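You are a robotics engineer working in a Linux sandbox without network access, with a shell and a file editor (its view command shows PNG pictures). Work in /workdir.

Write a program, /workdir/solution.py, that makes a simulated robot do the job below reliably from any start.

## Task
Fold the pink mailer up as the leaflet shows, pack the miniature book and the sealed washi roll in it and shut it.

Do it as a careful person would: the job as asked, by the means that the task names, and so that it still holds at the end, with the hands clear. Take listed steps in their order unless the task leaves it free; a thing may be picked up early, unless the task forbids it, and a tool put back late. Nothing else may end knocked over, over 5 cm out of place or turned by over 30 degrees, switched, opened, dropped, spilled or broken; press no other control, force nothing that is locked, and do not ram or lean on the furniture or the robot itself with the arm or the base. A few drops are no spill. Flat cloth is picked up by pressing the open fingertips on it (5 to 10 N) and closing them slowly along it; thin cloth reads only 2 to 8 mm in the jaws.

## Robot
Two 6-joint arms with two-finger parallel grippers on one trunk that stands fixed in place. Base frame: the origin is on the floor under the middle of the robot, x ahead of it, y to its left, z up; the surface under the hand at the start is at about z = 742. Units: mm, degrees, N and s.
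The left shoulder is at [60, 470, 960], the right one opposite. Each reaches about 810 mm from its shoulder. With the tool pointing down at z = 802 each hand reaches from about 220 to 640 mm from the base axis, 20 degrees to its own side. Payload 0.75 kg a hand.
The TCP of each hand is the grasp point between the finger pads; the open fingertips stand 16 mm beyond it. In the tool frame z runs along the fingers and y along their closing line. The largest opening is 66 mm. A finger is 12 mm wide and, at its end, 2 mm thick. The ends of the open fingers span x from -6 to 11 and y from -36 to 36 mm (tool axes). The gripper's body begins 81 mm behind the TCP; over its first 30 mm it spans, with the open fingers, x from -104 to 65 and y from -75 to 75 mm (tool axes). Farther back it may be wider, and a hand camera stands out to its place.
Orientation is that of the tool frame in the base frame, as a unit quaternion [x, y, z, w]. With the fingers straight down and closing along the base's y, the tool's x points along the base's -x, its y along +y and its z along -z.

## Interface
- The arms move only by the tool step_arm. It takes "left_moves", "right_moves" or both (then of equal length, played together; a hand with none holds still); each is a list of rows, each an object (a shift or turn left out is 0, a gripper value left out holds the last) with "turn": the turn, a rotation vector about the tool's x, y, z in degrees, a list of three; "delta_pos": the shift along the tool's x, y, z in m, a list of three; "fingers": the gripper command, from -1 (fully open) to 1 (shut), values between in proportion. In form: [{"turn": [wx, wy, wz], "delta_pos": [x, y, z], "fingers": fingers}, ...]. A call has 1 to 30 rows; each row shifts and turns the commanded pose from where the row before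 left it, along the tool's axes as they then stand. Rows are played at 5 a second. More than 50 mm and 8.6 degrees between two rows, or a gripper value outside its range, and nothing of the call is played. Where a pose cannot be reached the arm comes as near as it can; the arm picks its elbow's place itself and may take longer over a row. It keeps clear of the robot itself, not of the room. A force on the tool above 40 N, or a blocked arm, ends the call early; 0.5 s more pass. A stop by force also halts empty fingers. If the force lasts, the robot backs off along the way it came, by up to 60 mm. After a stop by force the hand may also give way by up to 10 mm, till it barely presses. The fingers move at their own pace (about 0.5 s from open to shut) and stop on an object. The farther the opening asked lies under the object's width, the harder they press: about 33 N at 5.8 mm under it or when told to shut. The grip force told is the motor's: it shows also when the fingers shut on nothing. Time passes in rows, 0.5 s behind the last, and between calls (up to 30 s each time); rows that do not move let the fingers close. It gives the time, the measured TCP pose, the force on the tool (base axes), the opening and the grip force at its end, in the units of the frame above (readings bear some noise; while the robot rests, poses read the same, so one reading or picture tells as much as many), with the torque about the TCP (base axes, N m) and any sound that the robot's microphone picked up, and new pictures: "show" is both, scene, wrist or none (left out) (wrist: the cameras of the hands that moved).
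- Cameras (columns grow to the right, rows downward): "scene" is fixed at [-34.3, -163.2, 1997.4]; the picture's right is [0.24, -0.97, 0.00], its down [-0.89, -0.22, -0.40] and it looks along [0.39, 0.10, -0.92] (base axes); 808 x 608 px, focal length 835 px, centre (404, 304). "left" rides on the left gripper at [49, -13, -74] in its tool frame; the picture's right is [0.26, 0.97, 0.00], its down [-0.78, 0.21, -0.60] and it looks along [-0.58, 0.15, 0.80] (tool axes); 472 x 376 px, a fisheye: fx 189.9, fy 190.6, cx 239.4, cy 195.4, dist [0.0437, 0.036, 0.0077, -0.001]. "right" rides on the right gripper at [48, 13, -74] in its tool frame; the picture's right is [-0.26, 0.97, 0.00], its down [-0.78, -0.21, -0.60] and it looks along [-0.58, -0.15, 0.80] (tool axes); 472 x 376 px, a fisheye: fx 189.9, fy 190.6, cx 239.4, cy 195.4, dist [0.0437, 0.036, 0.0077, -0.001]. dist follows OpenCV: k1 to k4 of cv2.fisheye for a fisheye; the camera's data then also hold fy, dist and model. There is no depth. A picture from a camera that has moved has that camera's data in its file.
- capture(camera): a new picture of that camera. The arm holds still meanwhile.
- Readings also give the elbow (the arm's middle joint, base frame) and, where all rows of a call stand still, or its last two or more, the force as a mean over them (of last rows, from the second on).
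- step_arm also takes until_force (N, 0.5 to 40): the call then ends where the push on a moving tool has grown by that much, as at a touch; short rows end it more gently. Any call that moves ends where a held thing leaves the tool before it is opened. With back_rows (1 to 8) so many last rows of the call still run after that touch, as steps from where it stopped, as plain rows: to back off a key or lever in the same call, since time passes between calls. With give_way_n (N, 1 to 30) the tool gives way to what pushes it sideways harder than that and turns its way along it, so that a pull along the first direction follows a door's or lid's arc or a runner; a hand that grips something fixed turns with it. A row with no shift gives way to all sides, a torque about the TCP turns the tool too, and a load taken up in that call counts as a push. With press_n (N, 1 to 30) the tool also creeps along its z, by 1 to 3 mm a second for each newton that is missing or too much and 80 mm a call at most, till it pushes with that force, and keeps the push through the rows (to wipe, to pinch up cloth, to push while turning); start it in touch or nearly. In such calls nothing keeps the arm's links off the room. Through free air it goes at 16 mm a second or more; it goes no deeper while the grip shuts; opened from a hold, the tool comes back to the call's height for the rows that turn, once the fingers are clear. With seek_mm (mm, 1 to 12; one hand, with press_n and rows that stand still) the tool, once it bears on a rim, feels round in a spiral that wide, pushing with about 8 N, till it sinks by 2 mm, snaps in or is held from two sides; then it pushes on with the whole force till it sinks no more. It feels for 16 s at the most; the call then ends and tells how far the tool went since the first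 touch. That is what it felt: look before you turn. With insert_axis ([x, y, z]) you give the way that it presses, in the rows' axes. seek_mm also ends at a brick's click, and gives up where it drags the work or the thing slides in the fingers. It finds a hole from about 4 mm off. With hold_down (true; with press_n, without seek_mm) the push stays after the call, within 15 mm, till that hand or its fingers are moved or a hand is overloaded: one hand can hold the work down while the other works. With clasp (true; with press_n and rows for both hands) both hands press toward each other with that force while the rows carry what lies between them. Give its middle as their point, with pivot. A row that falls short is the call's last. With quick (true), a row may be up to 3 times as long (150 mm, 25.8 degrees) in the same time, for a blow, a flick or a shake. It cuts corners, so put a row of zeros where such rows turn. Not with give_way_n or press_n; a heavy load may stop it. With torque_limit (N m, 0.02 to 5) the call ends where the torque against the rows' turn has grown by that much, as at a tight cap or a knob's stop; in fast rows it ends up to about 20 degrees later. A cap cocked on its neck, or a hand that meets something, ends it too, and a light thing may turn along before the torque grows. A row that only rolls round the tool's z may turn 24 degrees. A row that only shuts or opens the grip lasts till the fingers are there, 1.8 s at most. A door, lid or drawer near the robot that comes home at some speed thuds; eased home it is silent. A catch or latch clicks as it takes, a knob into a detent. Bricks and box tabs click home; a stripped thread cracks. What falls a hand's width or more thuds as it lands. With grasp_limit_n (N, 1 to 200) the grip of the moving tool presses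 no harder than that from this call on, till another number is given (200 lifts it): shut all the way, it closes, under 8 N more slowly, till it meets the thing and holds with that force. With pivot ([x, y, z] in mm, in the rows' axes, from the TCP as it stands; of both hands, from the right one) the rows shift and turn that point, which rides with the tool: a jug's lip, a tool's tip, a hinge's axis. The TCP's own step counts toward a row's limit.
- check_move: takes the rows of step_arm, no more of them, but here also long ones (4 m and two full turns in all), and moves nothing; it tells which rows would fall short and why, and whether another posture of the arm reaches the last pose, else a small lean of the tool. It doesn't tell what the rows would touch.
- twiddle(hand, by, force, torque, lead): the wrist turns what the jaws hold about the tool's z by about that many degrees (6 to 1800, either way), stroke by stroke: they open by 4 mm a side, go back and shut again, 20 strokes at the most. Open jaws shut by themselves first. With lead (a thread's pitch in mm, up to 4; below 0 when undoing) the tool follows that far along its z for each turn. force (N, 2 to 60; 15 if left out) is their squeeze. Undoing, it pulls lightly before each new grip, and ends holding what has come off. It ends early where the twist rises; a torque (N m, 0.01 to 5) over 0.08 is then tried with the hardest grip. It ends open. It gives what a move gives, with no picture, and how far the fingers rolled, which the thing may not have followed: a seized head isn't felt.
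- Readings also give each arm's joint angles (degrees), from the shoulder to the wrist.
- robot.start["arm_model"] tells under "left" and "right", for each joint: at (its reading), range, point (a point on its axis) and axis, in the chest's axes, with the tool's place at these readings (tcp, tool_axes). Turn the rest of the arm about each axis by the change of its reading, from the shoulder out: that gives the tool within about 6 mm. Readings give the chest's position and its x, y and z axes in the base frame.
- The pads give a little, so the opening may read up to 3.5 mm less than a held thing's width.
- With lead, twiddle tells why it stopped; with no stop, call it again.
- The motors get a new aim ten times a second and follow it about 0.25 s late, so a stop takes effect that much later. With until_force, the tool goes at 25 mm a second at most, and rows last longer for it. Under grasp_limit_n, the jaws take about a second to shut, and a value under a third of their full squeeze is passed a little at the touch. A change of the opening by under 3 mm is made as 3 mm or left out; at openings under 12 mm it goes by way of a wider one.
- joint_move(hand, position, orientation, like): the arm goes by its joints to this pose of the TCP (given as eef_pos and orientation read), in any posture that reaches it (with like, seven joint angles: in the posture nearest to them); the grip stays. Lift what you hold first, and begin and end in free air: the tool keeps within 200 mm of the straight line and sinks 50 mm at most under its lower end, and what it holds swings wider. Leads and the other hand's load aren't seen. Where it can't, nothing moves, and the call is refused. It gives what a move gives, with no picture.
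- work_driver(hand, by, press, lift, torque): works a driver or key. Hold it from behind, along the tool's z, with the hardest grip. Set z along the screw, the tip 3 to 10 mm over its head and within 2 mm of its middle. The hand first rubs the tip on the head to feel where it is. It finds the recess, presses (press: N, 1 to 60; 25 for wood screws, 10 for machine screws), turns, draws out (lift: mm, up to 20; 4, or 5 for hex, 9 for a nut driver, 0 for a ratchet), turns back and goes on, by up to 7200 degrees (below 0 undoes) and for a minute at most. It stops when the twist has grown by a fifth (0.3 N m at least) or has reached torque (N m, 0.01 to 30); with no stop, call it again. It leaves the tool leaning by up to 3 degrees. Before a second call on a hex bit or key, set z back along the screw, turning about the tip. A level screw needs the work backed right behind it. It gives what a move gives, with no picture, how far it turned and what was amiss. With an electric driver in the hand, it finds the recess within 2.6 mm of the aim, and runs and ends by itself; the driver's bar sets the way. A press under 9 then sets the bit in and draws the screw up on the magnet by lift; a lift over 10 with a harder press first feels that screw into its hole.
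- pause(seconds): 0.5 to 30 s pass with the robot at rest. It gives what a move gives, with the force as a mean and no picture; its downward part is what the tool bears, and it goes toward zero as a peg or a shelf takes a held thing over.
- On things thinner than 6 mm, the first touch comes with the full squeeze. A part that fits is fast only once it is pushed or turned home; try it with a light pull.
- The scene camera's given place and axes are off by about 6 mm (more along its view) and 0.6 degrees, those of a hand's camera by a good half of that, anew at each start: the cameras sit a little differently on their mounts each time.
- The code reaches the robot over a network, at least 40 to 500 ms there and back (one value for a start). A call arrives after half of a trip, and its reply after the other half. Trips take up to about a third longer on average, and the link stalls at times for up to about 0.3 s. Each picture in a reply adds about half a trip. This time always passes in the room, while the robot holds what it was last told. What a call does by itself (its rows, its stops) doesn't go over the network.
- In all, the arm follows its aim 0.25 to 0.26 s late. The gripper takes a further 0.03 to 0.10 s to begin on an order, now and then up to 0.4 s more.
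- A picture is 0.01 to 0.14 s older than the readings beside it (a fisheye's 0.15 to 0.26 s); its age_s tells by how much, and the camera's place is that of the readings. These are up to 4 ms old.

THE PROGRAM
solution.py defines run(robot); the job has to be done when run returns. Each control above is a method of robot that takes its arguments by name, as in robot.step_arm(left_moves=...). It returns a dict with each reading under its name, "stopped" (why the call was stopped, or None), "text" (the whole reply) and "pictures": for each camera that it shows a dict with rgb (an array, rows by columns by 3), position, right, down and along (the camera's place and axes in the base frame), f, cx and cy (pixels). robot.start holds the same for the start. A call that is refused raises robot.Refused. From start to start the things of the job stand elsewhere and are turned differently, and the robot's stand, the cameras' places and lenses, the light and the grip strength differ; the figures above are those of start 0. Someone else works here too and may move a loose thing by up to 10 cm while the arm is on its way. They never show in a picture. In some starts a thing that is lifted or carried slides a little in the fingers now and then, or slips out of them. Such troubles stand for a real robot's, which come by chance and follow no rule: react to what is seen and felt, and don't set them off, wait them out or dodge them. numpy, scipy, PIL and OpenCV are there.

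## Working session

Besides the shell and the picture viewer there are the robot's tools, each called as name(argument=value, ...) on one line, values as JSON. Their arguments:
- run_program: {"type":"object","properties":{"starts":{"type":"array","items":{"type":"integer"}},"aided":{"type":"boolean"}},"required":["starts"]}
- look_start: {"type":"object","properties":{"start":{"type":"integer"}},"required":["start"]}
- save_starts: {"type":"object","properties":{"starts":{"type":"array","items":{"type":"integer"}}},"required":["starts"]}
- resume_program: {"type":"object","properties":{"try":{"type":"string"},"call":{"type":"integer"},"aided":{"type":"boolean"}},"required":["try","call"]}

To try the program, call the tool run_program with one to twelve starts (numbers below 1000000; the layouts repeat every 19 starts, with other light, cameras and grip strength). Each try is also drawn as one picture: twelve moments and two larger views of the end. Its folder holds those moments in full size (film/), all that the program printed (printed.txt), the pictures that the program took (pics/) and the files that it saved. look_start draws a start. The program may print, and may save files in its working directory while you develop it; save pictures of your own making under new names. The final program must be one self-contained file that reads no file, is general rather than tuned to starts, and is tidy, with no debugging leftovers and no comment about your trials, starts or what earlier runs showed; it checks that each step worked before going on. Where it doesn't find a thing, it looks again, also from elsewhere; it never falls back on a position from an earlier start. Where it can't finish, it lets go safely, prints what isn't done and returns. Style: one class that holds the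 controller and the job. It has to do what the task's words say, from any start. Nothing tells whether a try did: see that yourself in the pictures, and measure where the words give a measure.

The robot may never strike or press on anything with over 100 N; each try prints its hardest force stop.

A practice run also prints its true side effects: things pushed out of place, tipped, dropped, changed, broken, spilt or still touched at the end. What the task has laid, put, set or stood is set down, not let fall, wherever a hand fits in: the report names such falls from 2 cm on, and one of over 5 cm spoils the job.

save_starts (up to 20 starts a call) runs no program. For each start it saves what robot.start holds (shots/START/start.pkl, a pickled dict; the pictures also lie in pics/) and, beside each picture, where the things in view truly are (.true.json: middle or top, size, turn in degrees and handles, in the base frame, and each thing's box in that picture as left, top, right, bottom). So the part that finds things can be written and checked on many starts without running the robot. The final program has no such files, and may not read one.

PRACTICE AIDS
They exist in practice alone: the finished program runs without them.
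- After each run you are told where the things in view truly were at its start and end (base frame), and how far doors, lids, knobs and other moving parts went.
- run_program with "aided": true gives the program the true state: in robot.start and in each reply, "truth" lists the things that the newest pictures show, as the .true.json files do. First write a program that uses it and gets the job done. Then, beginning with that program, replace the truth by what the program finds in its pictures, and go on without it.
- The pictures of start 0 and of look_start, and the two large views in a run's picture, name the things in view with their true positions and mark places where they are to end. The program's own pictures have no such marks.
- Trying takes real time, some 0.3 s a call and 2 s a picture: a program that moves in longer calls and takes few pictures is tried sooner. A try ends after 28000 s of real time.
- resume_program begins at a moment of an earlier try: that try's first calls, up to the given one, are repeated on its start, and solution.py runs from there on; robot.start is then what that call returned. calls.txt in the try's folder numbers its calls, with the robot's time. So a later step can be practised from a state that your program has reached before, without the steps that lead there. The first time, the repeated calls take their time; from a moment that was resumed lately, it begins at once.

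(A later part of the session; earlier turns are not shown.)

```bash
cd /workdir && cat dev/job.py
```

```text
from core import *
WORK = np.array([362.0, -100.0, 0.0])
OTHER = {'left': 'right', 'right': 'left'}
U, V = np.eye(3)[:2]
SHOW='wrist'
class Job(Core):
    def look(self, *names):
        for name in names:
            r = self.fit_blank(self.view(name), (16, 8, 4, 2))
        print('   look', r, self.state[:3], {n: round(self.state[k]) for n, k in SLOT.items() if k > 32 and abs(self.state[k]) > 2})

    def note(self, label, hand, both=True):
        op = self.now[hand + '_opening']
        B = self.box()[:3, :3]
        t = ' '.join(f"{x['name'][12:].replace('left ','L').replace('right ','R').replace(' wall','').replace(' ','')}={x['now']:.0f}" for x in self.now.get('truth') or [] if abs(x.get('now', 0)) > 1.6 and (OTHER[hand] not in x['name'] or 'wing' in x['name']) and not ('ear' in x['name'] and 87<x['now']<95) and not (self.state[SLOT['right inner']]>90 and 'wall' in x['name'])) if self.now.get('pictures') else ''
        if t: t += ''.join(' @%.0f,%.0f,%.0f y%.0f t%.0f' % (*x['centre'], x['yaw'] + 90, x['tilt']) for x in self.now['truth'] if x['name'] == 'pink mailer')
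        print(f'  ({self.robot.n})', label, *[self.tip(hand, TIP + [0, s * op / 2, 0]) for s in ((-1, 1) if op > 3 else (0,))][:2 if both else 1] if both else [min([self.tip(hand, TIP + [0, s * op / 2, 0]) for s in (-1, 1)], key=lambda p: -abs(p[0]))], *(['op', op] if both else []),
              'F', (B.T @ self.now[hand + '_ft_force']).round().astype(int), t, *[v for k, v in self.now.items() if 'sound' in k or 'hear' in k])

    def park(self, hand):
        self.move(speed=40, **{hand: leaning([-10, 230 * SIDE[hand], 130], 100 * SIDE[hand], 70, 80 * SIDE[hand] * -1, OPEN)})

    def slide(self, place):
        """Drag the blank to a place (x, y, yaw) with both open fingertips."""
        hand = 'left' if self.state[1] > -50 else 'right'
        grip = leaning([0, 50 * SIDE[hand], CARD + 1.5], 90 * SIDE[hand], 70, 180, OPEN)
        self.move(**{hand: shifted(grip, UP * 70)})
        self.press(hand, grip, 12)
        target = spot(inverse(self.box()) @ self.box(place) @ grip[0], OPEN)
        self.move(speed=10, rest=1, **{hand: bearing(target, 12)})
        self.rise(hand, 80)
        self.state[:3] = place
        self.doubt(10, 4)
        self.look('left', 'right')

    def straddle(self, root, out, lean, camera, tilt, opening):
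        """Pose with one fingertip on root and the other toward out, raised by tilt; the hand leans along the crease."""
        axis = np.cross(out, UP)
        pose = aim([0, 0, 0], -UP * cos(lean) - axis * sin(lean), axis * camera)
        pose = frame(origin=np.array(out) * opening / 2) @ pose
        return frame(turn(axis * tilt), np.array(root) + UP * (0.5 + 3.5 * abs(sin(lean)) + 1.5 * sin(tilt))) @ pose

    def lever(self, hand, edge, out, length, lean, camera, end=45, force=14, squeeze=8, entry=None):
        """Hold the card down behind a crease with one finger, take the panel's edge with the other and tilt the hand."""
        out = np.array(out, float)
        chord = min(length + 8, OPEN)
        root = np.array([*edge, CARD]) - out * (chord + 2)
        entry = out * 7 if entry is None else np.array(entry)
        pose = lambda tilt, opening, shift=(0, 0, 0): frame(origin=shift) @ self.straddle(root, out, lean, camera, tilt, opening)
        self.travel(hand, spot(pose(-4, chord, entry + UP * 80), chord))
        self.move(**{hand: spot(pose(-4, chord, entry + UP * 25), chord)})
        self.move(speed=5, free=True, rest=1, **{hand: spot(pose(-4, chord, entry + UP * 8), chord)})
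        self.move(speed=2, rest=1, **{hand: [spot(pose(-4, chord, shift + UP), chord) for shift in (entry, out * (entry @ out), out * 0)]})
        self.move(speed=2, rest=1, **{hand: [spot(pose(-1.7, chord), chord), spot(pose(-1.7, chord), chord, -UP * force)]})
        self.note('pressed', hand)
        self.jaws(hand, 0, squeeze, 8)
        self.note('shut', hand)
        held = self.now[hand + '_opening']
        self.move(speed=8, rest=1, show='wrist', **{hand: [spot(pose(t, held - t / 30), 0, -UP * force) for t in np.linspace(-1.7, end, 8)[1:]]})
        self.note('tilted', hand)
        self.opening[hand] = min(held + 2, OPEN)
        self.move(speed=2, rest=3, **{hand: spot(pose(end, OPEN), OPEN, -UP * force)})
        self.move(show='wrist', rest=1, **{hand: [spot(pose(end, OPEN, UP * 3), OPEN), spot(pose(end - 10, OPEN, UP * 28), OPEN), spot(pose(0, OPEN, UP * 80 + out * 20), OPEN)]})
        self.note('off', hand)

    def yielding(self, hand, along, push):
        """How far (mm a newton) the fingertips give way along a direction under a push."""
        jacobian = self.forward(hand, self.plan[hand])[1][:3]
        axes = self.box()[:3, :3]
        return (axes @ along) @ (jacobian / STIFFNESS) @ np.degrees(jacobian).T @ (axes @ push) / 1000

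    def sweep(self, hand, name, path, force=0.0, limit=16, grip=0.0, speed=6, also=0, most=30):
        """Lead a hand through (angle, waypoint) pairs round a panel's crease, adding the push that the crease takes."""
        for angle, waypoint in path:
            axes = self.panel(name, angle)[:3, :3]
            normal = axes[:, 2]
            push = normal - grip * axes[:, :2] @ PANELS[name][2]
            self.move(speed=speed, rest=1, show=SHOW, **{hand: spot(*waypoint[:2], push * max(force, 0) + also)})
            behind = (carry(waypoint[0], TIP) - self.tip(hand)) @ normal
            self.state[SLOT[name]] = angle
            self.note(f'{angle:.0f} f{force:.1f} b{behind:.1f}', hand, False)
            give = self.yielding(hand, normal, push)
            if force + behind / give > most:
                break
            force = np.clip(force + behind / max(give, 0.8), 0, limit)
        return force

    def carry_off(self, hand, centre, yaw, to, to_yaw):
        grip = lambda c, a, z: spot(inverse(self.box()) @ aim([*c[:2], TABLE + z], -UP, [-sin(a), cos(a), 0]), OPEN)
        self.move(**{hand: [grip(centre, yaw, 80), grip(centre, yaw, 25)]})
        self.move(speed=6, rest=1, **{hand: grip(centre, yaw, 4)})
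        self.jaws(hand, 0, 20, 6)
        self.move(speed=15, **{hand: [spot(w[0], 0) for w in (grip(centre, yaw, 50), grip(to, to_yaw, 50), grip(to, to_yaw, 10))]})
        self.move(speed=3, rest=1, **{hand: spot(grip(to, to_yaw, 3)[0], 0)})
        self.jaws(hand, OPEN, rows=3)
        self.rise(hand, 90)

    def hold_down(self, hand, waypoint, force):
        self.travel(hand, shifted(waypoint, UP * 75))
        self.press(hand, waypoint, force)

    def on_wall(self, wall, angle, radius, v, z=0.0):
        return carry(self.panel(wall, angle), [PANELS[wall][2][0] * (54 + radius), v, z])

    def lift_wall(self, wall, end=100):
        """Slide a finger under the wall's right ear up to the wall's end, and lead that round the crease."""
        def scoop(angle, v, z=0.0):
            roll = min(angle, 86) if wall == 'back' else angle * 0.3
            slope, lean = np.interp(roll, [8, 28, 55, 75], [35, 29, 14, 5]), np.interp(roll, [8, 45], [0, 20 * (wall == 'back')])
            axes = self.panel(wall, roll)[:3, :3]
            back = axes @ [sin(lean) * cos(slope), -cos(lean) * cos(slope), sin(slope)]
            return finger(self.on_wall(wall, angle, 44, -v, z), back, axes[:, 2], OPEN, -axes[:, 0])

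        start = scoop(0, 148, 1.5)
        self.travel('right', shifted(start, UP * 70))
        z = 2 + self.land('right', start)[0][2, 3] - start[0][2, 3]
        self.move(speed=5, right=[scoop(0, 148, z + 1.5), scoop(0, 105, z + 1), scoop(0, 95, z)])
        corner = scoop(0, 84, z)
        v = 84 - (self.feel('right', corner, V * 4)[0][1, 3] - corner[0][1, 3])
        self.note(f'corner {z:.1f} {v:.1f}', 'right')
        force = self.sweep('right', wall, [(a, scoop(a, v, z)) for a in np.linspace(0, end, 9)[1:]], 2, limit=8, also=V * 3)
        rest = 0.6 * (end - 15)
        self.unwind('right', wall, [(a, scoop(a, v, z)) for a in np.linspace(end, rest, 4)[1:]], force * 0.5)
        clear = scoop(rest - 6, v, -3)
        self.move(speed=10, right=[clear, shifted(drawn_back(clear, 40), -V * 50)])
        self.doubt(3, 2, **{wall: (rest - 3, 6)})

    def unwind(self, hand, name, path, force):
        """Follow a panel as it springs back, with ever less push."""
        pushes = np.linspace(force, 0, len(path))
        self.move(speed=6, rest=1, **{hand: [spot(*way[:2], self.panel(name, a)[:3, 2] * push) for (a, way), push in zip(path, pushes)]})
        self.state[SLOT[name]] = path[-1][0]

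    def crease_back_wall(self):
        def prod(angle, z=-1.5, radius=None):
            point = self.on_wall('back', angle, radius or np.interp(angle, [50, 105, 145], [88, 92, 56]), -65, z)
            return angle, leaning(point, np.interp(angle, [50, 90, 135], [-68, -54, -48]), np.interp(angle, [50, 90, 135, 170], [10, 20, 40, 55]), 185)

        start = prod(46, -10)[1]
        self.travel('right', shifted(start, -V * 100))
        self.move(speed=15, rest=1, free=True, right=start)
        force = self.sweep('right', 'back', [prod(a) for a in (60, 75, 90, 102, 114, 126)], 0.5, grip=0.3)
        self.sweep('right', 'back', [prod(a) for a in (138, 148, 158, 166, 166)], force + 1, limit=13)
        self.unwind('right', 'back', [prod(a, radius=54) for a in (145, 130, 115, 100, 90)], 5)
        clear = prod(82, -6, 54)[1]
        self.move(speed=10, right=[clear, shifted(clear, -V * 110)])
        self.doubt(4, 2, back=(88, 5))

    def crease_front_wall(self):
        def prod(angle, off=0.0):
            edge = self.on_wall('front', angle, 58.5, 22)
            down = self.panel('front', max(angle, 70))[:3, 0]
            return angle, finger(edge + down * 7 - U * off, [-sin(np.interp(angle, [50, 110], [0, 20])), -sin(18), 1], U, 26, -V)

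        start = prod(46, 8)[1]
        self.travel('right', shifted(start, UP * 70 - V * 190))
        self.move(right=shifted(start, UP * 50))
        self.move(speed=10, rest=1, free=True, right=start)
        self.sweep('right', 'front', [prod(a) for a in (60, 75, 90, 102, 114, 126, 138, 144, 148, 152, 156)], 0.5, limit=10, most=22)
        self.unwind('right', 'front', [prod(a) for a in (142, 130, 115, 100, 90)], 5)
        self.move(speed=10, show='wrist', right=[prod(80, 6)[1], shifted(prod(80, 6)[1], UP * 50)])
        self.move(right=shifted(self.here('right'), -V * 190))
        self.note('off', 'right')
        self.doubt(4, 2, front=(88, 5))

    def fold_ear(self, hand, wall):
        """Lead one fingertip round an ear's crease, then pinch the ear against its wall so that it stays turned in."""
        name, side, out = f'{hand} {wall} ear', SIDE[hand], PANELS[wall][2][0]

        def jaws_at(inner, outer, v, z):
            slope = np.interp(z, [20, 34, 40], [40, 32, 25])
            back = np.array([0, side * cos(slope), sin(slope)])
            face = turn(back * side * (4 if wall == 'back' else 10)) @ U * out
            return finger([out * inner, side * v, z], back, face, max(outer - inner, 0), -UP)

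        def prod(angle, off=2.0):
            point = carry(self.panel(name, angle), [out * (54 + np.interp(angle, [45, 70, 95], [20, 33, 39])), side * 126, CARD / 2 - off])
            return angle, jaws_at(out * point[0], 64, side * point[1], point[2])

        start = jaws_at(90, 64, 122, 20)
        self.travel(hand, shifted(start, V * side * 90 + UP * 40))
        self.move(speed=10, rest=1, free=True, **{hand: start})
        self.sweep(hand, name, [prod(a) for a in (0, 20, 38, 55, 72, 90, 106)], 0.5, limit=3)
        inward = -V * side * 2
        self.move(speed=4, rest=1, show=SHOW, **{hand: spot(*jaws_at(30, 55, 71, 40)[:2], inward)})
        self.note('half', hand)
        self.move(speed=2, rest=3, show=SHOW, squeeze=20, **{hand: spot(*jaws_at(51, 51, 71, 40)[:2], inward)})
        self.note('pinched', hand)
        self.move(speed=4, rest=1, show=SHOW, **{hand: jaws_at(25, 56, 73, 40)})
        self.note('open', hand)
        self.move(speed=6, **{hand: jaws_at(25, 58, 98, 48)})
        self.move(show='wrist', **{hand: shifted(self.here(hand), V * side * 70 + UP * 40)})
        self.note('off', hand)
        self.doubt(2, 1, **{name: (88, 8)})

    def raise_wall(self, hand):
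        """Raise a side wall by its inner panel, roll that over the ears and pinch it home."""
        side = SIDE[hand]
        inward = -V * side
        parts = [SLOT[f'{hand} {part}'] for part in ('outer', 'top', 'inner')]

        def inner(angles, reach, off):
            state = self.state.copy()
            state[parts] = angles
            return carry(self.panels(state)[hand + ' inner'], [-6, side * (154.1 + reach), CARD / 2 - off])

        def outside(point, opening, push=(0, 0, 0), past=0.0):
            away = side * point[1]
            elevation, lean = np.interp(away, [40, 130], [85, 72]), np.interp(away, [70, 185], [0.1, -0.1])
            back = unit(UP * sin(elevation) - inward * cos(elevation) - U * lean)
            yaw = turn(-UP * np.interp(away, [50, 170], [0, 30 * (hand == 'right')]))
            return spot(*finger(point - back * past, back, yaw @ inward, opening, yaw @ U)[:2], push)

        def pushing(angles, force):
            return force * (inward * sin(sum(angles)) + UP * cos(sum(angles)))

        bent = self.state[parts[2]]
        edge = inner((0, 0, bent), 57, 1.3)
        low = outside(edge - inward * 10, 40, past=(edge[2] - 2) / sin(72))
        self.travel(hand, shifted(low, UP * 70))
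        low = self.land(hand, low)
        depth = (edge[2] - carry(low[0], TIP + [0, 0, 0])[2] + 20 * cos(72) - 1.5) / sin(72)
        self.move(speed=3, rest=1, show=SHOW, **{hand: [outside(edge - inward * 10, 40, past=depth), outside(edge, 40, inward * 3, depth)]})
        self.note(f'low {depth:.1f}', hand)
        for angles in ((10, 0, bent), (22, 1, bent), (35, 5, bent + 1), (48, 11, bent + 3)):
            self.move(speed=6, rest=1, show=SHOW, **{hand: outside(inner(angles, 57, 1.3), 40, inward * 2.5 + UP, depth)})
            self.note(str(np.round(angles)), hand)
        for angles, opening in (((60, 13, 45), 34), ((76, 13, 55), 30), ((89, 13, 65), 28)):
            self.move(speed=6, rest=1, show=SHOW, **{hand: outside(inner(angles, 42, 2.5), opening, pushing(angles, 2))})
            self.note(str(np.round(angles)), hand)
        self.move(speed=8, **{hand: [outside(inner(angles, 42, 2.5), 34) for angles in ((75, 8, 60), (55, 4, 45), (40, 0, 35))]})
        self.move(speed=10, show=SHOW, **{hand: [shifted(self.here(hand), UP * 40)]})
        self.note('rest', hand)

    def hold_front(self, hand, place=None):
        self.hold(hand, leaning([-55, SIDE[hand] * 36, 38], 90 * SIDE[hand], 55, 0, 34), V * SIDE[hand], place)

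    def hold_side(self, hand, place=None):
        self.hold(hand, leaning([-18, SIDE[hand] * 84.5, 44], 180, 48, 180, 40), unit(V * SIDE[hand] - U), place)

    def hold(self, hand, grip, away, place=None):
        """Take a wall from above, drag the box to a place (x, y, yaw) and bear down on it."""
        self.away = getattr(self, 'away', {})
        self.away[hand] = away
        self.travel(hand, shifted(grip, UP * 70 + away * 60))
        self.move(speed=12, rest=1, free=True, **{hand: [shifted(grip, UP * 32 + away * 8), grip]})
        self.move(speed=3, rest=3, squeeze=30, **{hand: spot(grip[0], 0)})
        self.note('held', hand)
        if place is not None:
            self.state[:3] = place
        self.move(speed=8, **{hand: spot(grip[0], 0, -UP * 3)})
        self.move(speed=3, rest=1, show=SHOW, **{hand: spot(grip[0], 0, -UP * 16)})
        self.note('bearing', hand)
        self.doubt(5, 3)

    def let_go(self, hand):
        away = getattr(self, 'away', {}).get(hand, V * SIDE[hand])
        self.move(speed=3, rest=2, **{hand: [spot(self.here(hand)[0], 0), spot(self.here(hand)[0], 34)]})
        self.move(speed=15, **{hand: shifted(self.here(hand), UP * 32 + away * 8)})
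        self.move(**{hand: shifted(self.here(hand), UP * 38 + away * 70)})

    def on_inner(self, hand, angles, u, reach, off):
        state = self.state.copy()
        state[[SLOT[f'{hand} {part}'] for part in ('outer', 'top', 'inner')]] = angles
        return carry(self.panels(state)[hand + ' inner'], [u, SIDE[hand] * (154.1 + reach), CARD / 2 - off])

    def crease_top(self, hand):
        """Push a side wall upright and press its top strip down over the ears with the flank of the shut fingers."""
        side, holder = SIDE[hand], OTHER[hand]
        inward = -V * side

        def prod(angles, push=0, press=0, off=3):
            angles = (*angles[:2], min(angles[2], 180 - angles[0] - angles[1]))
            return spot(*leaning(self.on_inner(hand, angles, 2, 5, off), 90 * side, 27, -90 * side)[:2], inward * push - UP * press)

        start, hold = prod((44, 0, 40), off=14), self.here(holder)
        self.move(**{hand: shifted(self.here(hand), UP * 10 - inward * 60)})
        self.travel(hand, shifted(start, UP * 60 - inward * 60))
        self.move(speed=8, rest=1, free=True, **{hand: [shifted(start, UP * 15), start]})
        for angles, push, press in (((60, 3, 40), 1, 0), ((76, 6, 42), 2, 1), ((90, 10, 45), 4, 3), ((90, 35, 50), 8, 12), ((90, 75, 45), 8, 20), ((90, 92, 40), 7, 23)):
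            self.move(speed=5, rest=1, show=SHOW, **{hand: prod(angles, push, press), holder: spot(*hold[:2], -UP * 16 - inward * max(0, push - press / 4 - 3))})
            self.note(f'{angles}', hand)
            if press > 15 and self.now[hand + '_ft_force'][2] > 20:
                break
        self.move(speed=5, **{hand: [prod((90, 85, 40), 3, 6), prod((88, 50, 40), 0, 0, 6), prod((66, 50, 40), 0, 0, 14)]})
        self.move(speed=10, show=SHOW, **{hand: shifted(self.here(hand), UP * 25 - inward * 70)})
        self.note('rest', hand)

    def seat_wall(self, hand):
        """Stand a side wall up, bring its inner panel down between the jaws and push its tabs home."""
        side = SIDE[hand]
        inward = -V * side

        def jaws(away, z, opening, twist, lean, tilt=0, push=(0, 0, 0)):
            back = unit(UP - U * np.tan(np.radians(lean)) - inward * np.tan(np.radians(tilt)))
            along = unit(U - back * back[0])
            square = unit(inward - back * (back @ inward) - along * (along @ inward))
            face = square * cos(twist) + along * sin(twist)
            return spot(*finger([-face[0] * opening / 2, side * away, z], back, face, opening, along * cos(twist) - square * sin(twist))[:2], push)

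        def corner(angle, twist, off=0, force=0):
            return jaws(89.3 + 59.2 * cos(angle) + 5.5 * sin(twist) + off, 59.2 * sin(angle) - 6.7, 62, twist, 27, np.interp(angle, [45, 90], [8, 0]),
                        force * (inward * sin(angle) + UP * cos(angle)))

        self.travel(hand, shifted(corner(42, 88, 12), UP * 40 - inward * 70))
        self.move(speed=8, rest=1, free=True, **{hand: corner(42, 88, 12)})
        for angle, twist, force in ((55, 85, 1), (72, 78, 2), (90, 68, 3)):
            self.move(speed=5, rest=1, show=SHOW, **{hand: corner(angle, twist, 0, force)})
            self.note(f'{angle}', hand)
        for step in ((92.5, 52, 50, 40, 24), (89.5, 50, 44, 0, 15), (89.5, 36, 40, 0, 10), (89.5, 23, 33, 0, 8), (89.5, 14, 27, 0, 8)):
            self.move(speed=5, rest=1, show=SHOW, **{hand: jaws(*step, 0, inward * 2)})
            self.note(f'{step}', hand)
        self.move(speed=2, rest=4, squeeze=200, show=SHOW, **{hand: jaws(84.5, 18, 0, 0, 8)})
        self.note('pinched', hand)
        for z, force in ((18, 0), (16, 8), (13, 14), (11, 18)):
            self.move(speed=2, rest=2, squeeze=14, show=SHOW, **{hand: jaws(84.5, z, 0, 0, 8, 0, -UP * force)})
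            self.note(f'drag {force}', hand)
            if 'click' in self.now.get('heard', ''):
                break
        self.move(speed=3, rest=2, **{hand: [jaws(84.5, 12, 0, 0, 8), jaws(99.5, 14, 30, 0, 8)]})
        self.move(speed=15, show=SHOW, **{hand: jaws(99.5, 80, 30, 0, 8)})
        self.note('off', hand)
        self.doubt(2, 1, **{f'{hand} {part}': (angle, 3) for part, angle in (('outer', 90), ('top', 82), ('inner', 98), ('front ear', 90), ('back ear', 90))})

    def crease_tuck(self, hand, end=135):
        """Take the tuck flap by its side and roll it round its crease."""
        side = SIDE[hand]

        def grip(angle, opening, v=58):
            pose = self.panel('tuck', angle) @ aim([244, side * v, CARD / 2], [-sin(15), -side * cos(15), 0], U)
            return spot(pose, opening)

        self.travel(hand, drawn_back(grip(0, 50), 70))
        self.move(speed=12, rest=1, free=True, show=SHOW, **{hand: grip(0, 50)})
        self.note('at', hand)
        self.move(speed=3, rest=4, squeeze=200, show=SHOW, **{hand: grip(0, 0)})
        self.note('shut', hand)
        for a in np.linspace(0, end, 4)[:-1]:
            self.move(speed=10, rest=1, show=SHOW, **{hand: [grip(b, 0) for b in a + np.linspace(0, end / 3, 4)[1:]]})
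            self.note(f'{a}', hand)
        rest = 0.6 * (end - 15)
        self.move(speed=12, rest=1, show=SHOW, **{hand: [grip(a, 0) for a in np.linspace(end, rest, 4)[1:]]})
        self.note('back', hand)
        self.move(speed=4, rest=2, **{hand: grip(rest, 24)})
        self.move(speed=15, show=SHOW, **{hand: drawn_back(grip(rest, 24), 110)})
        self.note('off', hand)
        self.doubt(2, 1, tuck=(rest, 8), lid=(0, 5))

    def crease_wing(self, hand, end=145):
        """Lead the shut fingertips round a wing's crease."""
        name, side = hand + ' wing', SIDE[hand]

        def prod(angle, off=2.0):
            return angle, leaning(carry(self.panel(name, angle), [160, side * 113, CARD / 2 - off]), 90 * side, 15, 180)

        start = prod(0, 22)[1]
        self.travel(hand, drawn_back(start, 50))
        self.move(speed=12, rest=1, free=True, **{hand: start})
        self.sweep(hand, name, [prod(a) for a in np.linspace(10, end, 8)], 1, limit=5)
        rest = 0.6 * (end - 15)
        self.unwind(hand, name, [prod(a) for a in np.linspace(end, rest, 4)[1:]], 2)
        self.move(speed=15, show=SHOW, **{hand: drawn_back(self.here(hand), 70)})
        self.note('off', hand)
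        self.doubt(2, 1, lid=(0, 5), **{name: (rest, 8)})

    def on_lid(self, lid, tuck, name, u, off):
        state = self.state.copy()
        state[SLOT['lid']], state[SLOT['tuck']] = lid, tuck
        return carry(self.panels(state)[name], [u, -20, CARD / 2 - off])

    def shut_lid(self, hand):
        """Straddle the fold between lid and tuck, and lead the tuck in behind the front wall."""
        side = SIDE[hand]

        def roof(lid, tuck, reach, push=0, off=2.0):
            front, corner = self.on_lid(lid, tuck, 'tuck', 217.6 + reach, off), self.on_lid(lid, tuck, 'lid', 217.6, off)
            hinge = self.on_lid(lid, tuck, 'lid', 113, off)
            lean = lid * 0.45
            back = np.array([-sin(lean), 0, cos(lean)])
            across = np.array([cos(lean), 0, sin(lean)])
            rear = corner + (hinge - corner) * max(0, ((front - corner) @ back) / ((hinge - corner) @ back))
            opening = min((rear - front) @ across + 1, OPEN)
            return spot(*finger(front, turn(across * -side * 25) @ back, across, opening, V * side)[:2], -UP * push)

        tuck = self.state[SLOT['tuck']]
        start = roof(0, tuck, 40)
        start = spot(frame(origin=U * (OPEN - start[1]) / 2) @ start[0], OPEN)
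        self.travel(hand, shifted(start, UP * 40))
        self.move(speed=10, rest=1, free=True, **{hand: shifted(start, UP * 12)})
        for lid, tuck, reach, push in ((0, 95, 42, 2), (3, 115, 42, 3), (18, 116, 38, 4), (33, 116, 34, 4), (48, 116, 30, 4), (60, 116, 26, 4), (69, 112, 22, 4)):
            self.move(speed=6, rest=1, show=SHOW, **{hand: roof(lid, tuck, reach, push)})
            self.note(f'{lid} {tuck}', hand)

    def hold_rim(self, hand):
        """Bear on the top of a side wall from outside, clear of the lid's way."""
        side = SIDE[hand]
        rim = leaning([-25, side * 82, 65], 90 * side, 28, 180, 40)
        self.travel(hand, shifted(rim, UP * 25 + V * side * 50))
        self.move(speed=6, rest=1, free=True, **{hand: [shifted(rim, UP * 12), shifted(rim, UP * 7)]})
        self.move(speed=3, rest=1, **{hand: bearing(self.feel(hand, shifted(rim, -UP * 2), -UP * 4), 18)})
        self.note('rim', hand)

    def press_lid(self, hand):
        side = SIDE[hand]

        def prod(lid, push, off=2.0):
            return spot(*leaning(self.on_lid(lid, 100, 'lid', 200, off), 90 * side, 62, 180)[:2], -UP * push)

        self.move(speed=6, show=SHOW, **{hand: shifted(self.here(hand), UP * 45)})
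        self.note('up', hand)
```

```bash
cd /workdir && cat dev/harness.py && cat dry.py && cat tmp/sol58.py && cat dev/design.py
```

```text
import pickle,os,glob,numpy as np
np.set_printoptions(precision=1,suppress=True,linewidth=200)
class Wrap:
    def __init__(s,r,n=0): s.r=r;s.start=r.start;s.Refused=r.Refused;s.n=n;s.truth={}
    def __getattr__(s,k):
        f=getattr(s.r,k)
        def g(**a):
            s.n+=1;o=f(**a)
            for l in o.get('text','').split('\n'):
                if any(w in l for w in('click','sound','heard','thud')): print(f'  <{s.n}>',l[:200])
            for t in o.get('truth',None) or []: s.truth[t['name']]=dict(t,n=s.n)
            return o
        return g
def mark(j,name):
    r=j.robot;j.now=r.pause(seconds=.5)
    d={k:v for k,v in j.__dict__.items() if k not in('robot','now')}
    key=f"{j.now['clock']}_{j.now['left_eef_pos']}_{j.now['right_eef_pos']}".replace(' ','')
    os.makedirs('/workdir/marks',exist_ok=True)
    pickle.dump((name,r.n,d),open(f'/workdir/marks/{key}.pkl','wb'));print('MARK',name,'call',r.n)
def begin(cls,robot):
    s=robot.start
    if s['clock']==0: return cls(Wrap(robot)),None
    def dist(f):
        c,l,r=map(eval,os.path.basename(f)[:-4].split('_'))
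        return abs(c-s['clock'])*3+np.linalg.norm(np.r_[l,r]-np.r_[s['left_eef_pos'],s['right_eef_pos']])
    f=min(glob.glob('/workdir/marks/*.pkl'),key=dist)
    name,n,d=pickle.load(open(f,'rb'));print('RESUME',name,round(dist(f),1))
    j=cls.__new__(cls);j.__dict__.update(d);j.robot=Wrap(robot,n);j.now=s
    return j,name
def truth(j,label='',cam='scene'):
    if cam: j.robot.capture(camera=cam)
    t={k:v for k,v in j.robot.truth.items() if v['n']>=j.robot.n-(0 if cam else 1)}
    ab=lambda n:n.replace('pink mailer ','').replace('left ','L').replace('right ','R').replace(' wall','').replace(' ','')
    m=t.get('pink mailer',{})
    print(f'[{j.robot.n}]',label,m.get('centre'),m.get('yaw'),m.get('tilt'),' '.join(f"{ab(k)}={v['now']:.0f}" for k,v in sorted(t.items()) if 'now' in v and abs(v['now'])>.6))
def st(j,label=''):
    B=j.box()[:3,:3]
    print(f'  ({j.robot.n})',label,*[f"{h[0]} {j.tip(h)} F{B.T@j.now[h+'_ft_force']}" for h in('left','right')],[l for l in j.now['text'].split('\n') if 'sound' in l or 'heard' in l] or '')
LOG=[]
def log(j,tag=''):
    LOG.append(dict(tag=tag,now={k:v for k,v in j.now.items() if k not in('pictures','truth')},cmd=dict(j.command),goal=dict(j.goal),plan=dict(j.plan),drift=dict(j.drift),lag=dict(j.lag),state=j.state))
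    pickle.dump((j.chain,LOG),open('log.pkl','wb'))
from core import *
from scipy.spatial import cKDTree
def _box(x,y,z,s=10):
    g=[np.linspace(a,b,max(2,int((b-a)/s)+1)) for a,b in(x,y,z)]
    P=np.stack(np.meshgrid(*g,indexing='ij'),-1);m=np.ones(P.shape[:3],bool);m[1:-1,1:-1,1:-1]=0
    return P[m]
BODY=np.vstack([_box((-35,33),(-75,75),(-105,-70)),_box((33,62),(-22,22),(-95,-72)),_box((-108,-35),(-23,23),(-150,-85)),_box((-35,35),(-35,35),(-230,-105))])
def fingers(op):
    P=[]
    for d in (0,3,7,12,18,25,32,39,46,56,66,76):
        w=min(2.7+.42*d,28);t=min(1.5+.52*d,28);c=2.5*max(0,1-d/80)
        for x in np.linspace(-w,w,max(2,int(w/3)+1)):
            for y in (0,t/2,t):
                for sg in(1,-1): P.append((c+x,sg*(y+op/2),16-d))
    return np.array(P)
def cloud(X,op): return carry(X,np.vstack([BODY,fingers(op)]))
def clearance(j):
    c={h:cloud(j.goal[h],j.opening[h]) for h in HANDS}
    return cKDTree(c['left']).query(c['right'])[0].min(),[carry(j.goal[h],BODY)[:,2].min()-TABLE for h in HANDS]
class Fake:
    """kinematic stand-in for dry runs"""
    class Refused(Exception): pass
    def __init__(s,j): s.j=j;s.n=0;s.truth={};s.t=0;s.start=None
    def reply(s):
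        j=s.j;o={'stopped':None,'text':'','clock':s.t,'pictures':{}}
        for h in HANDS:
            X=j.forward(h,j.plan[h])[0];z=min(carry(j.goal[h],TIP+[0,y*j.opening[h]/2,0])[2] for y in(-1,1))-TABLE
            o.update({h+'_eef_pos':X[:3,3].tolist(),h+'_orientation':Rotation.from_matrix(X[:3,:3]).as_quat().tolist(),h+'_joint angles':np.insert(j.plan[h],2,0).tolist(),h+'_ft_force':[0,0,max(0,2-z)*3],h+'_opening':j.opening[h] or 58,h+'_torque':[0,0,0],h+'_grip_force':0})
        return o
    def step_arm(s,**a):
        s.n+=1
        for h in HANDS:
            for r in a.get(h+'_moves',[]):
                if np.linalg.norm(r.get('delta_pos',[0]))>.05 or np.linalg.norm(r.get('turn',[0]))>8.6: print('ROW TOO LONG')
        s.t+=.5+.2*max(len(a.get(h+'_moves',[])) for h in HANDS);return s.reply()
    def capture(s,**a): s.n+=1;return s.reply()
    def pause(s,**a): s.n+=1;return s.reply()
SD={}
def card_gap(j,P):
    if not SD:
        for n,p in PANELS.items():
            im=np.ones((800,800),np.uint8);cv2.fillPoly(im,[np.round(np.array(p[3])[:,::-1]+400).astype(np.int32)],0)
            SD[n]=cv2.distanceTransform(im,cv2.DIST_L2,5)
    P=carry(inverse(j.box()),P);o=[]
    for n,X in j.panels().items():
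        Q=carry(inverse(X),P);i=np.clip(Q[:,:2]+400,0,799).astype(int)
        o.append((np.hypot(SD[n][i[:,0],i[:,1]],Q[:,2]-CARD/2).min()-CARD/2,n))
    return min(o)
def audit(j):
    if len(j.goal)<2: return
    d,low=clearance(j);P=np.vstack([cloud(j.goal[h],j.opening[h]) for h in HANDS]);k=P[P[:,2]<860,0].min(initial=999)
    q=[j.solve(h,j.goal[h],j.plan[h]+j.offsets(h))[0] for h in HANDS]
    r=[np.linalg.norm((j.forward(h,a)[2][4]-j.chain[h]['points'][1])) for h,a in zip(HANDS,q)]
    v=np.r_[d,low,k,610-np.array(r),[abs(a[4]) for a in q],[175-abs(a[5]) for a in q]]
    for h in HANDS:
        g=card_gap(j,carry(j.goal[h],BODY))
        if g[0]<8: j.robot.cards[j.robot.n,h]=min(j.robot.cards.get((j.robot.n,h),g),g)
    A=j.robot.worst;A[j.robot.n]=np.minimum(A.get(j.robot.n,v),v)
def report(j):
    print('call hands lowL lowR xmin reachL reachR j5L j5R j6L j6R')
    for n,v in j.robot.worst.items():
        if (v<[10,9,9,180,15,15,12,12,8,8]).any(): print(n+1,v.round().astype(int))
    print('CARD',' '.join(f'{n+1}{h[0]}:{g[1]}={g[0]:.0f}' for (n,h),g in j.robot.cards.items()))
def dry(cls,name):
    f=max((f for f in glob.glob('/workdir/marks/*.pkl') if pickle.load(open(f,'rb'))[0]==name),key=os.path.getmtime)
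    j=cls.__new__(cls);_,n,d=pickle.load(open(f,'rb'));j.__dict__.update(d);j.robot=Fake(j);j.robot.n=n;j.robot.worst={};j.robot.cards={};j.now=j.robot.reply();j.learn_lag=lambda h:None
    j.audit=lambda:audit(j);j.view=lambda *a:None;j.fit_blank=lambda *a:None
    return j
import sys;sys.path.insert(0,'/workdir/dev')
import harness,solution
solution.mark=solution.st=solution.truth=solution.log=lambda *a,**k:None
J=[]
def b(cls,robot): J.append(harness.dry(cls,sys.argv[1]));return J[0],sys.argv[1]
solution.begin=b
try: solution.run(None)
except RuntimeError as e: print('call',J[0].robot.n+1,e)
harness.report(J[0]);print('dry',J[0].robot.n,'calls',round(J[0].robot.t),'s')
import sys; sys.path.insert(0,'/workdir/dev')
from job import *
from harness import *
def run(robot):
    j,at=begin(Job,robot)
    if at=='wings':
        j.let_go('right');j.move(right=shifted(j.here('right'),-V*120));j.look('left','right')
        j.hold_rim('right')
        mark(j,'rim');at='rim'
    if at=='rim':
        j.shut_lid('left')
        mark(j,'entered')
        h='left'
        p=j.here(h)
        j.move(speed=3,rest=2,show='wrist',left=spot(frame(origin=-U*8)@p[0],p[1]+16,-UP*3));j.note('open',h)
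        j.press_lid(h)
from core import *
import pickle
from harness import _box
from scipy.spatial import cKDTree
np.set_printoptions(precision=2,suppress=True,linewidth=200)
class R: start=pickle.load(open('/workdir/shots/10/start.pkl','rb'))
J=Core(R);J.state[:3]=362,-100,0
BODY=np.vstack([_box((-35,33),(-75,75),(-105,-70),7),_box((33,62),(-22,22),(-95,-72),7),_box((-108,-35),(-23,23),(-150,-85),7),_box((-35,35),(-35,35),(-230,-105),10)])
def fingers(op):
    P=[]
    for d in (0,3,6,9,12,16,20,24,28,32,37,42,47,52,58,64,70,76,82):
        w=min(2.7+.42*d,28);t=min(1.5+.52*d,28);c=2.5*max(0,1-d/80)
        for x in np.linspace(-w,w,max(2,int(w/2.5)+1)):
            for y in np.linspace(0,t,2+int(t/8)):
                for sg in(1,-1): P.append((c+x,sg*(y+op/2),16-d))
    return np.array(P)
_f={}
def cloud(s):
    op=round(s[1])
    if op not in _f: _f[op]=np.vstack([BODY,fingers(op)])
    return carry(s[0],_f[op])
_sd={}
for n,p in PANELS.items():
    im=np.ones((1600,1600),np.uint8);cv2.fillPoly(im,[np.round((np.array(p[3])[:,::-1]+400)*2).astype(np.int32)],0)
    _sd[n]=cv2.distanceTransform(im,cv2.DIST_L2,5)/2
def poses(angles):
    st=J.state.copy()
    for k,v in angles.items():
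        for n in PANELS:
            if n!='base' and (n==k or n.endswith(' '+k)): st[SLOT[n]]=v
    return J.panels(st)
def card(s,angles,skip=None,rad=14):
    P=cloud(s)
    if skip is not None:
        for q in np.atleast_2d(skip): P=P[np.linalg.norm(P-q,axis=1)>rad]
    o={}
    for n,X in poses(angles).items():
        Q=carry(inverse(X),P);i=np.clip((Q[:,:2]+400)*2,0,1599).astype(int)
        o[n]=np.hypot(_sd[n][i[:,0],i[:,1]],Q[:,2]-CARD/2).min()-CARD/2
    return o
def arm(h,s,q0=None):
    X=J.box()@s[0];sd=SIDE[h];best=None
    w=X[:3,3]-200*X[:3,2];az=np.degrees(np.arctan2(w[1]-470*sd,w[0]-60))
    for q in ([q0] if q0 is not None else [])+[[-az*sd,10,95,0,75,r] for r in (30,-100,130)]:
        q,m=J.solve(h,X,np.array(q,float))
        if m<1: break
    L=J.chain[h]['limits'];pts=J.forward(h,q)[2]
    return q,m,np.minimum(q-L[:,0],L[:,1]-q).min(),np.linalg.norm(pts[4]-pts[1])
def line(h,s,angles={},skip=None,other=None,q0=None,tag='',rad=14):
    c=card(s,angles,skip,rad);P=cloud(s);W=carry(J.box(),P);B=carry(s[0],BODY)
    q,m,lim,r=arm(h,s,q0)
    pile=W[(W[:,2]<TABLE+46)&(W[:,0]<475),1].max(initial=-999)
    t=f"{tag:>6} {h[0]} low{B[:,2].min():4.0f} xmin{W[W[:,2]<860,0].min(initial=999):4.0f} q{q.round().astype(int)} lim{lim:3.0f}"+(f' MISS{m:.0f}' if m>1 else '')+(f' pile{pile:.0f}' if pile>120 else '')
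    if other is not None: t+=f" hands{cKDTree(cloud(other)).query(P)[0].min():4.0f}"
    print(t,' '.join(f"{n.replace('left ','L').replace('right ','R').replace(' ','')}={v:.0f}" for n,v in sorted(c.items(),key=lambda x:x[1])[:4] if v<15));return q
def draw(name,items,views=((1,0,0),(0,1,0),(0,0,1)),S=1.1):
    """items: list of (angles,[spots]) -> one row of three orthographic views each"""
    rows=[]
    for angles,spots in items:
        ims=[]
        for ax in ((1,2,-1),(0,2,1),(1,0,-1)):
            im=np.full((330,480,3),255,np.uint8)
            px=lambda P:np.round(np.c_[240+ax[2]*P[:,ax[0]]*S*.9,(310 if ax[1]==2 else 190)-P[:,ax[1]]*S*.9]).astype(np.int32)
            for s,c in zip(spots,((90,90,90),(200,140,60))):
                for p in px(cloud(s)): cv2.circle(im,tuple(map(int,p)),0,c)
            for n,X in poses(angles).items():
                o=np.array(PANELS[n][3]);cv2.polylines(im,[px(carry(X,np.c_[o,o[:,0]*0+1.3]))],1,(160,0,255))
            ims.append(im)
        rows.append(np.hstack(ims))
    cv2.imwrite(name,np.vstack(rows))

def att(p,az,el,roll,op=0):
    back=np.array([cos(el)*cos(az),cos(el)*sin(az),sin(el)])
    return spot(aim(p,-back,turn(back*roll)@np.array([-cos(az),-sin(az),0]) if el==90 else turn(back*roll)@UP),op)
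def merit(h,s,states,skip,others=(),rad=25,cap=25):
    W=carry(J.box(),cloud(s))
    m=min(carry(s[0],BODY)[:,2].min()-3,W[W[:,2]<860,0].min(initial=999)-186,cap)
    low=W[(W[:,2]<TABLE+60)&(W[:,0]<485)]
    if len(low): m=min(m,np.maximum(155-low[:,1],low[:,2]-TABLE-42).min())
    if m<-5: return m
    for a in states: m=min(m,min(v for k,v in card(s,a,skip,rad).items() if k!='base'))
    if m<0: return m
    for o in others: m=min(m,cKDTree(cloud(o)).query(cloud(s))[0].min()-5)
    q,miss,lim,r=arm(h,s)
    return min(m,lim*1.5-3*miss,abs(q[4])*1.5-10)
def search(h,points,states,others=(),az=range(0,360,20),el=range(35,90,10),op=0,n=6,**k):
    out=[(round(merit(h,att(p,a,e,r,op),states,p,others,**k),1),p,a,e,r) for p in points for a in az for e in el for r in range(0,360,30)]
    print(*sorted(out,reverse=True)[:n],sep='\n')
```

```bash
cd /workdir && sed -n 125,268p dev/core.py
```

```text
    points, normals = [], []
    for a, b in zip(polygon, following):
        length = np.linalg.norm(b - a)
        if length > 2 * trim + 1:
            count = max(1, int((length - 2 * trim) / step))
            for t in trim + (np.arange(count) + 0.5) * (length - 2 * trim) / count:
                points.append(np.r_[a + (b - a) * t / length, CARD / 2])
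                normals.append(np.cross(np.r_[(b - a) / length, 0], UP) * sense)
    return np.array(points), np.array(normals)


def spin(point, vector):
    """The motion that turns about a point by a rotation vector in degrees."""
    return frame(origin=point) @ frame(turn(vector)) @ frame(origin=-np.asarray(point, float))


def shifted(waypoint, by):
    return (frame(origin=by) @ waypoint[0], *waypoint[1:])


def drawn_back(waypoint, by):
    return (waypoint[0] @ frame(origin=[0, 0, -by]), *waypoint[1:])


def bearing(waypoint, force):
    return spot(*waypoint[:2], -UP * force)


def leaning(point, azimuth, elevation, roll, opening=0.0):
    """Waypoint with the fingertips on `point` and the hand lying toward a direction; at roll 0 its camera is on top."""
    back = np.array([cos(elevation) * cos(azimuth), cos(elevation) * sin(azimuth), sin(elevation)])
    return spot(aim(point, -back, turn(back * roll) @ [-cos(azimuth) * back[2], -sin(azimuth) * back[2], cos(elevation)]), opening)


def spot(pose, opening=0.0, push=(0, 0, 0)):
    """A waypoint: the tool's pose, the opening of the jaws and the force with which the tool bears."""
    return pose, float(opening), np.array(push, float)


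class Core:
    def __init__(self, robot):
        self.robot = robot
        self.now = robot.start
        self.chain = {}
        chest = np.round(robot.start['chest position'])
        for hand in HANDS:
            model = robot.start['arm_model'][hand]
            self.chain[hand] = dict(
                zero=np.array(model['at'])[JOINTS], limits=np.array(model['range'])[JOINTS],
                points=np.array(model['point'])[JOINTS] + chest,
                axes=np.array([unit(a) for a in np.array(model['axis'])[JOINTS]]),
                tool=frame(Rotation.from_matrix(np.array(model['tool_axes']).T).as_matrix(), np.array(model['tcp']) + chest))
        self.state = np.zeros(49)
        self.spread = np.diag(np.r_[40, 40, 5, [6] * 3, [0.6] * 3, ([0.6, 0.4, 0.6, 2, 2, 2] + [2.5] * 3 + [0.35] * 3) * 2, [0.2] * 16] ** 2)
        self.command, self.goal, self.plan, self.drift = {}, {}, {}, {}
        self.lag = {h: np.r_[np.zeros(6), 0.9, 0.3, 0.2, 0.65, 0.37, 0.2, 0.15, 0.2] for h in HANDS}
        self.lag_spread = {h: np.diag(np.r_[[0.1] * 6, 0.5, 0.3, 0.07, 0.15, 0.1, 0.07, 0.07, 0.07] ** 2) for h in HANDS}
        self.opening = {h: OPEN for h in HANDS}
        self.push, self.strain = {h: np.zeros(3) for h in HANDS}, {h: np.zeros(6) for h in HANDS}

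    # ---- kinematics
    def forward(self, hand, joints):
        """Tool pose, its Jacobian (mm and degrees per degree) and the joints' places."""
        chain = self.chain[hand]
        pose, axes, points = np.eye(4), [], []
        for axis, point, angle in zip(chain['axes'], chain['points'], joints - chain['zero']):
            axes.append(pose[:3, :3] @ axis)
            points.append(carry(pose, point))
            spin = turn(axis * angle)
            pose = pose @ frame(spin, point - spin @ point)
        pose = pose @ chain['tool']
        axes, points = np.array(axes), np.array(points)
        return pose, np.vstack([np.radians(np.cross(axes, pose[:3, 3] - points)).T, axes.T]), points

    def solve(self, hand, target, joints):
        """Joint angles near the given ones that bring the tool to the target, and what is missing."""
        weight = np.array([1, 1, 1, 3, 3, 3.0])
        limits = self.chain[hand]['limits']
        for _ in range(50):
            pose, jacobian, _ = self.forward(hand, joints)
            miss = gap(target, pose) * weight
            if np.abs(miss).max() < 0.02:
                break
            jacobian = jacobian * weight[:, None]
            step = np.linalg.solve(jacobian.T @ jacobian + 0.01 * np.eye(6), jacobian.T @ miss)
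            joints = np.clip(joints + step / max(1, np.abs(step).max() / 20), limits[:, 0], limits[:, 1])
        return joints, np.abs(miss).max()

    def posture(self, hand, target):
        """The joint angles for a pose with the wrist bent its usual way, or None."""
        wrist = carry(target, [0, 0, -200])
        swivel = np.degrees(np.arctan2(470 - SIDE[hand] * wrist[1], wrist[0] - 60))
        for twist in (0, 90, -90):
            for roll in (0, 120, -120):
                joints, miss = self.solve(hand, target, np.array([swivel, 25, 100, twist, 60, roll], float))
                if miss < 0.5 and joints[4] > 0:
                    return joints

    def offsets(self, hand, state=None):
        return (self.state if state is None else state)[SLOT[hand]:SLOT[hand] + 6]

    def read_joints(self, hand, reply=None):
        return np.array((reply or self.now)[hand + '_joint angles'])[JOINTS]

    def read_pose(self, hand, reply=None):
        reply = reply or self.now
        return frame(Rotation.from_quat(reply[hand + '_orientation']).as_matrix(), reply[hand + '_eef_pos'])

    def true_pose(self, hand, state=None, reply=None):
        joints = self.read_joints(hand, reply)
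        fix = self.forward(hand, joints + self.offsets(hand, state))[0] @ inverse(self.forward(hand, joints)[0])
        return fix @ self.read_pose(hand, reply)

    def box(self, state=None):
        state = self.state if state is None else state
        return frame(turn([0, 0, state[2]]), [state[0], state[1], TABLE])

    def tip(self, hand, at=TIP):
        return carry(inverse(self.box()) @ self.true_pose(hand), at)

    # ---- motion
    def lag_terms(self, hand, joints, drift):
        pose, jacobian, points = self.forward(hand, joints)
        load = [np.linalg.norm((points[4] + points[2] - 2 * points[1])[:2]) / 720, np.linalg.norm((points[4] - points[2])[:2]) / 320]
        terms = np.hstack([np.eye(6), np.eye(6)[:, 1:3] * load, -np.diag(drift)])
        return pose, jacobian, terms

    def anchor(self, hand, target):
        """Go by the joints to a pose in free air; this also fixes the commanded pose."""
        like = [SIDE[hand] * 0 + 30, 10, 0, 95, 0, 75, 30]
        before = self.read_joints(hand)
        self.now = self.robot.joint_move(hand=hand, position=target[:3, 3].tolist(), like=like,
                                         orientation=Rotation.from_matrix(target[:3, :3]).as_quat().tolist())
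        self.command[hand] = target
        self.plan[hand] = self.read_joints(hand)
        self.drift[hand] = np.clip((self.plan[hand] - before) / 2, -1, 1)
        self.goal[hand] = self.true_pose(hand)

    def row(self, hand, goal, opening, push):
        """One row of step_arm: the goal, plus what the soft joints lose to the push, to sag and to friction."""
        joints, miss = self.solve(hand, goal, self.plan[hand] + self.offsets(hand))
        if miss > 2:
            raise RuntimeError(f'OUT OF REACH {hand} {goal[:3, 3].round()} {miss:.1f} {joints.round()}')
        joints = joints - self.offsets(hand)
```

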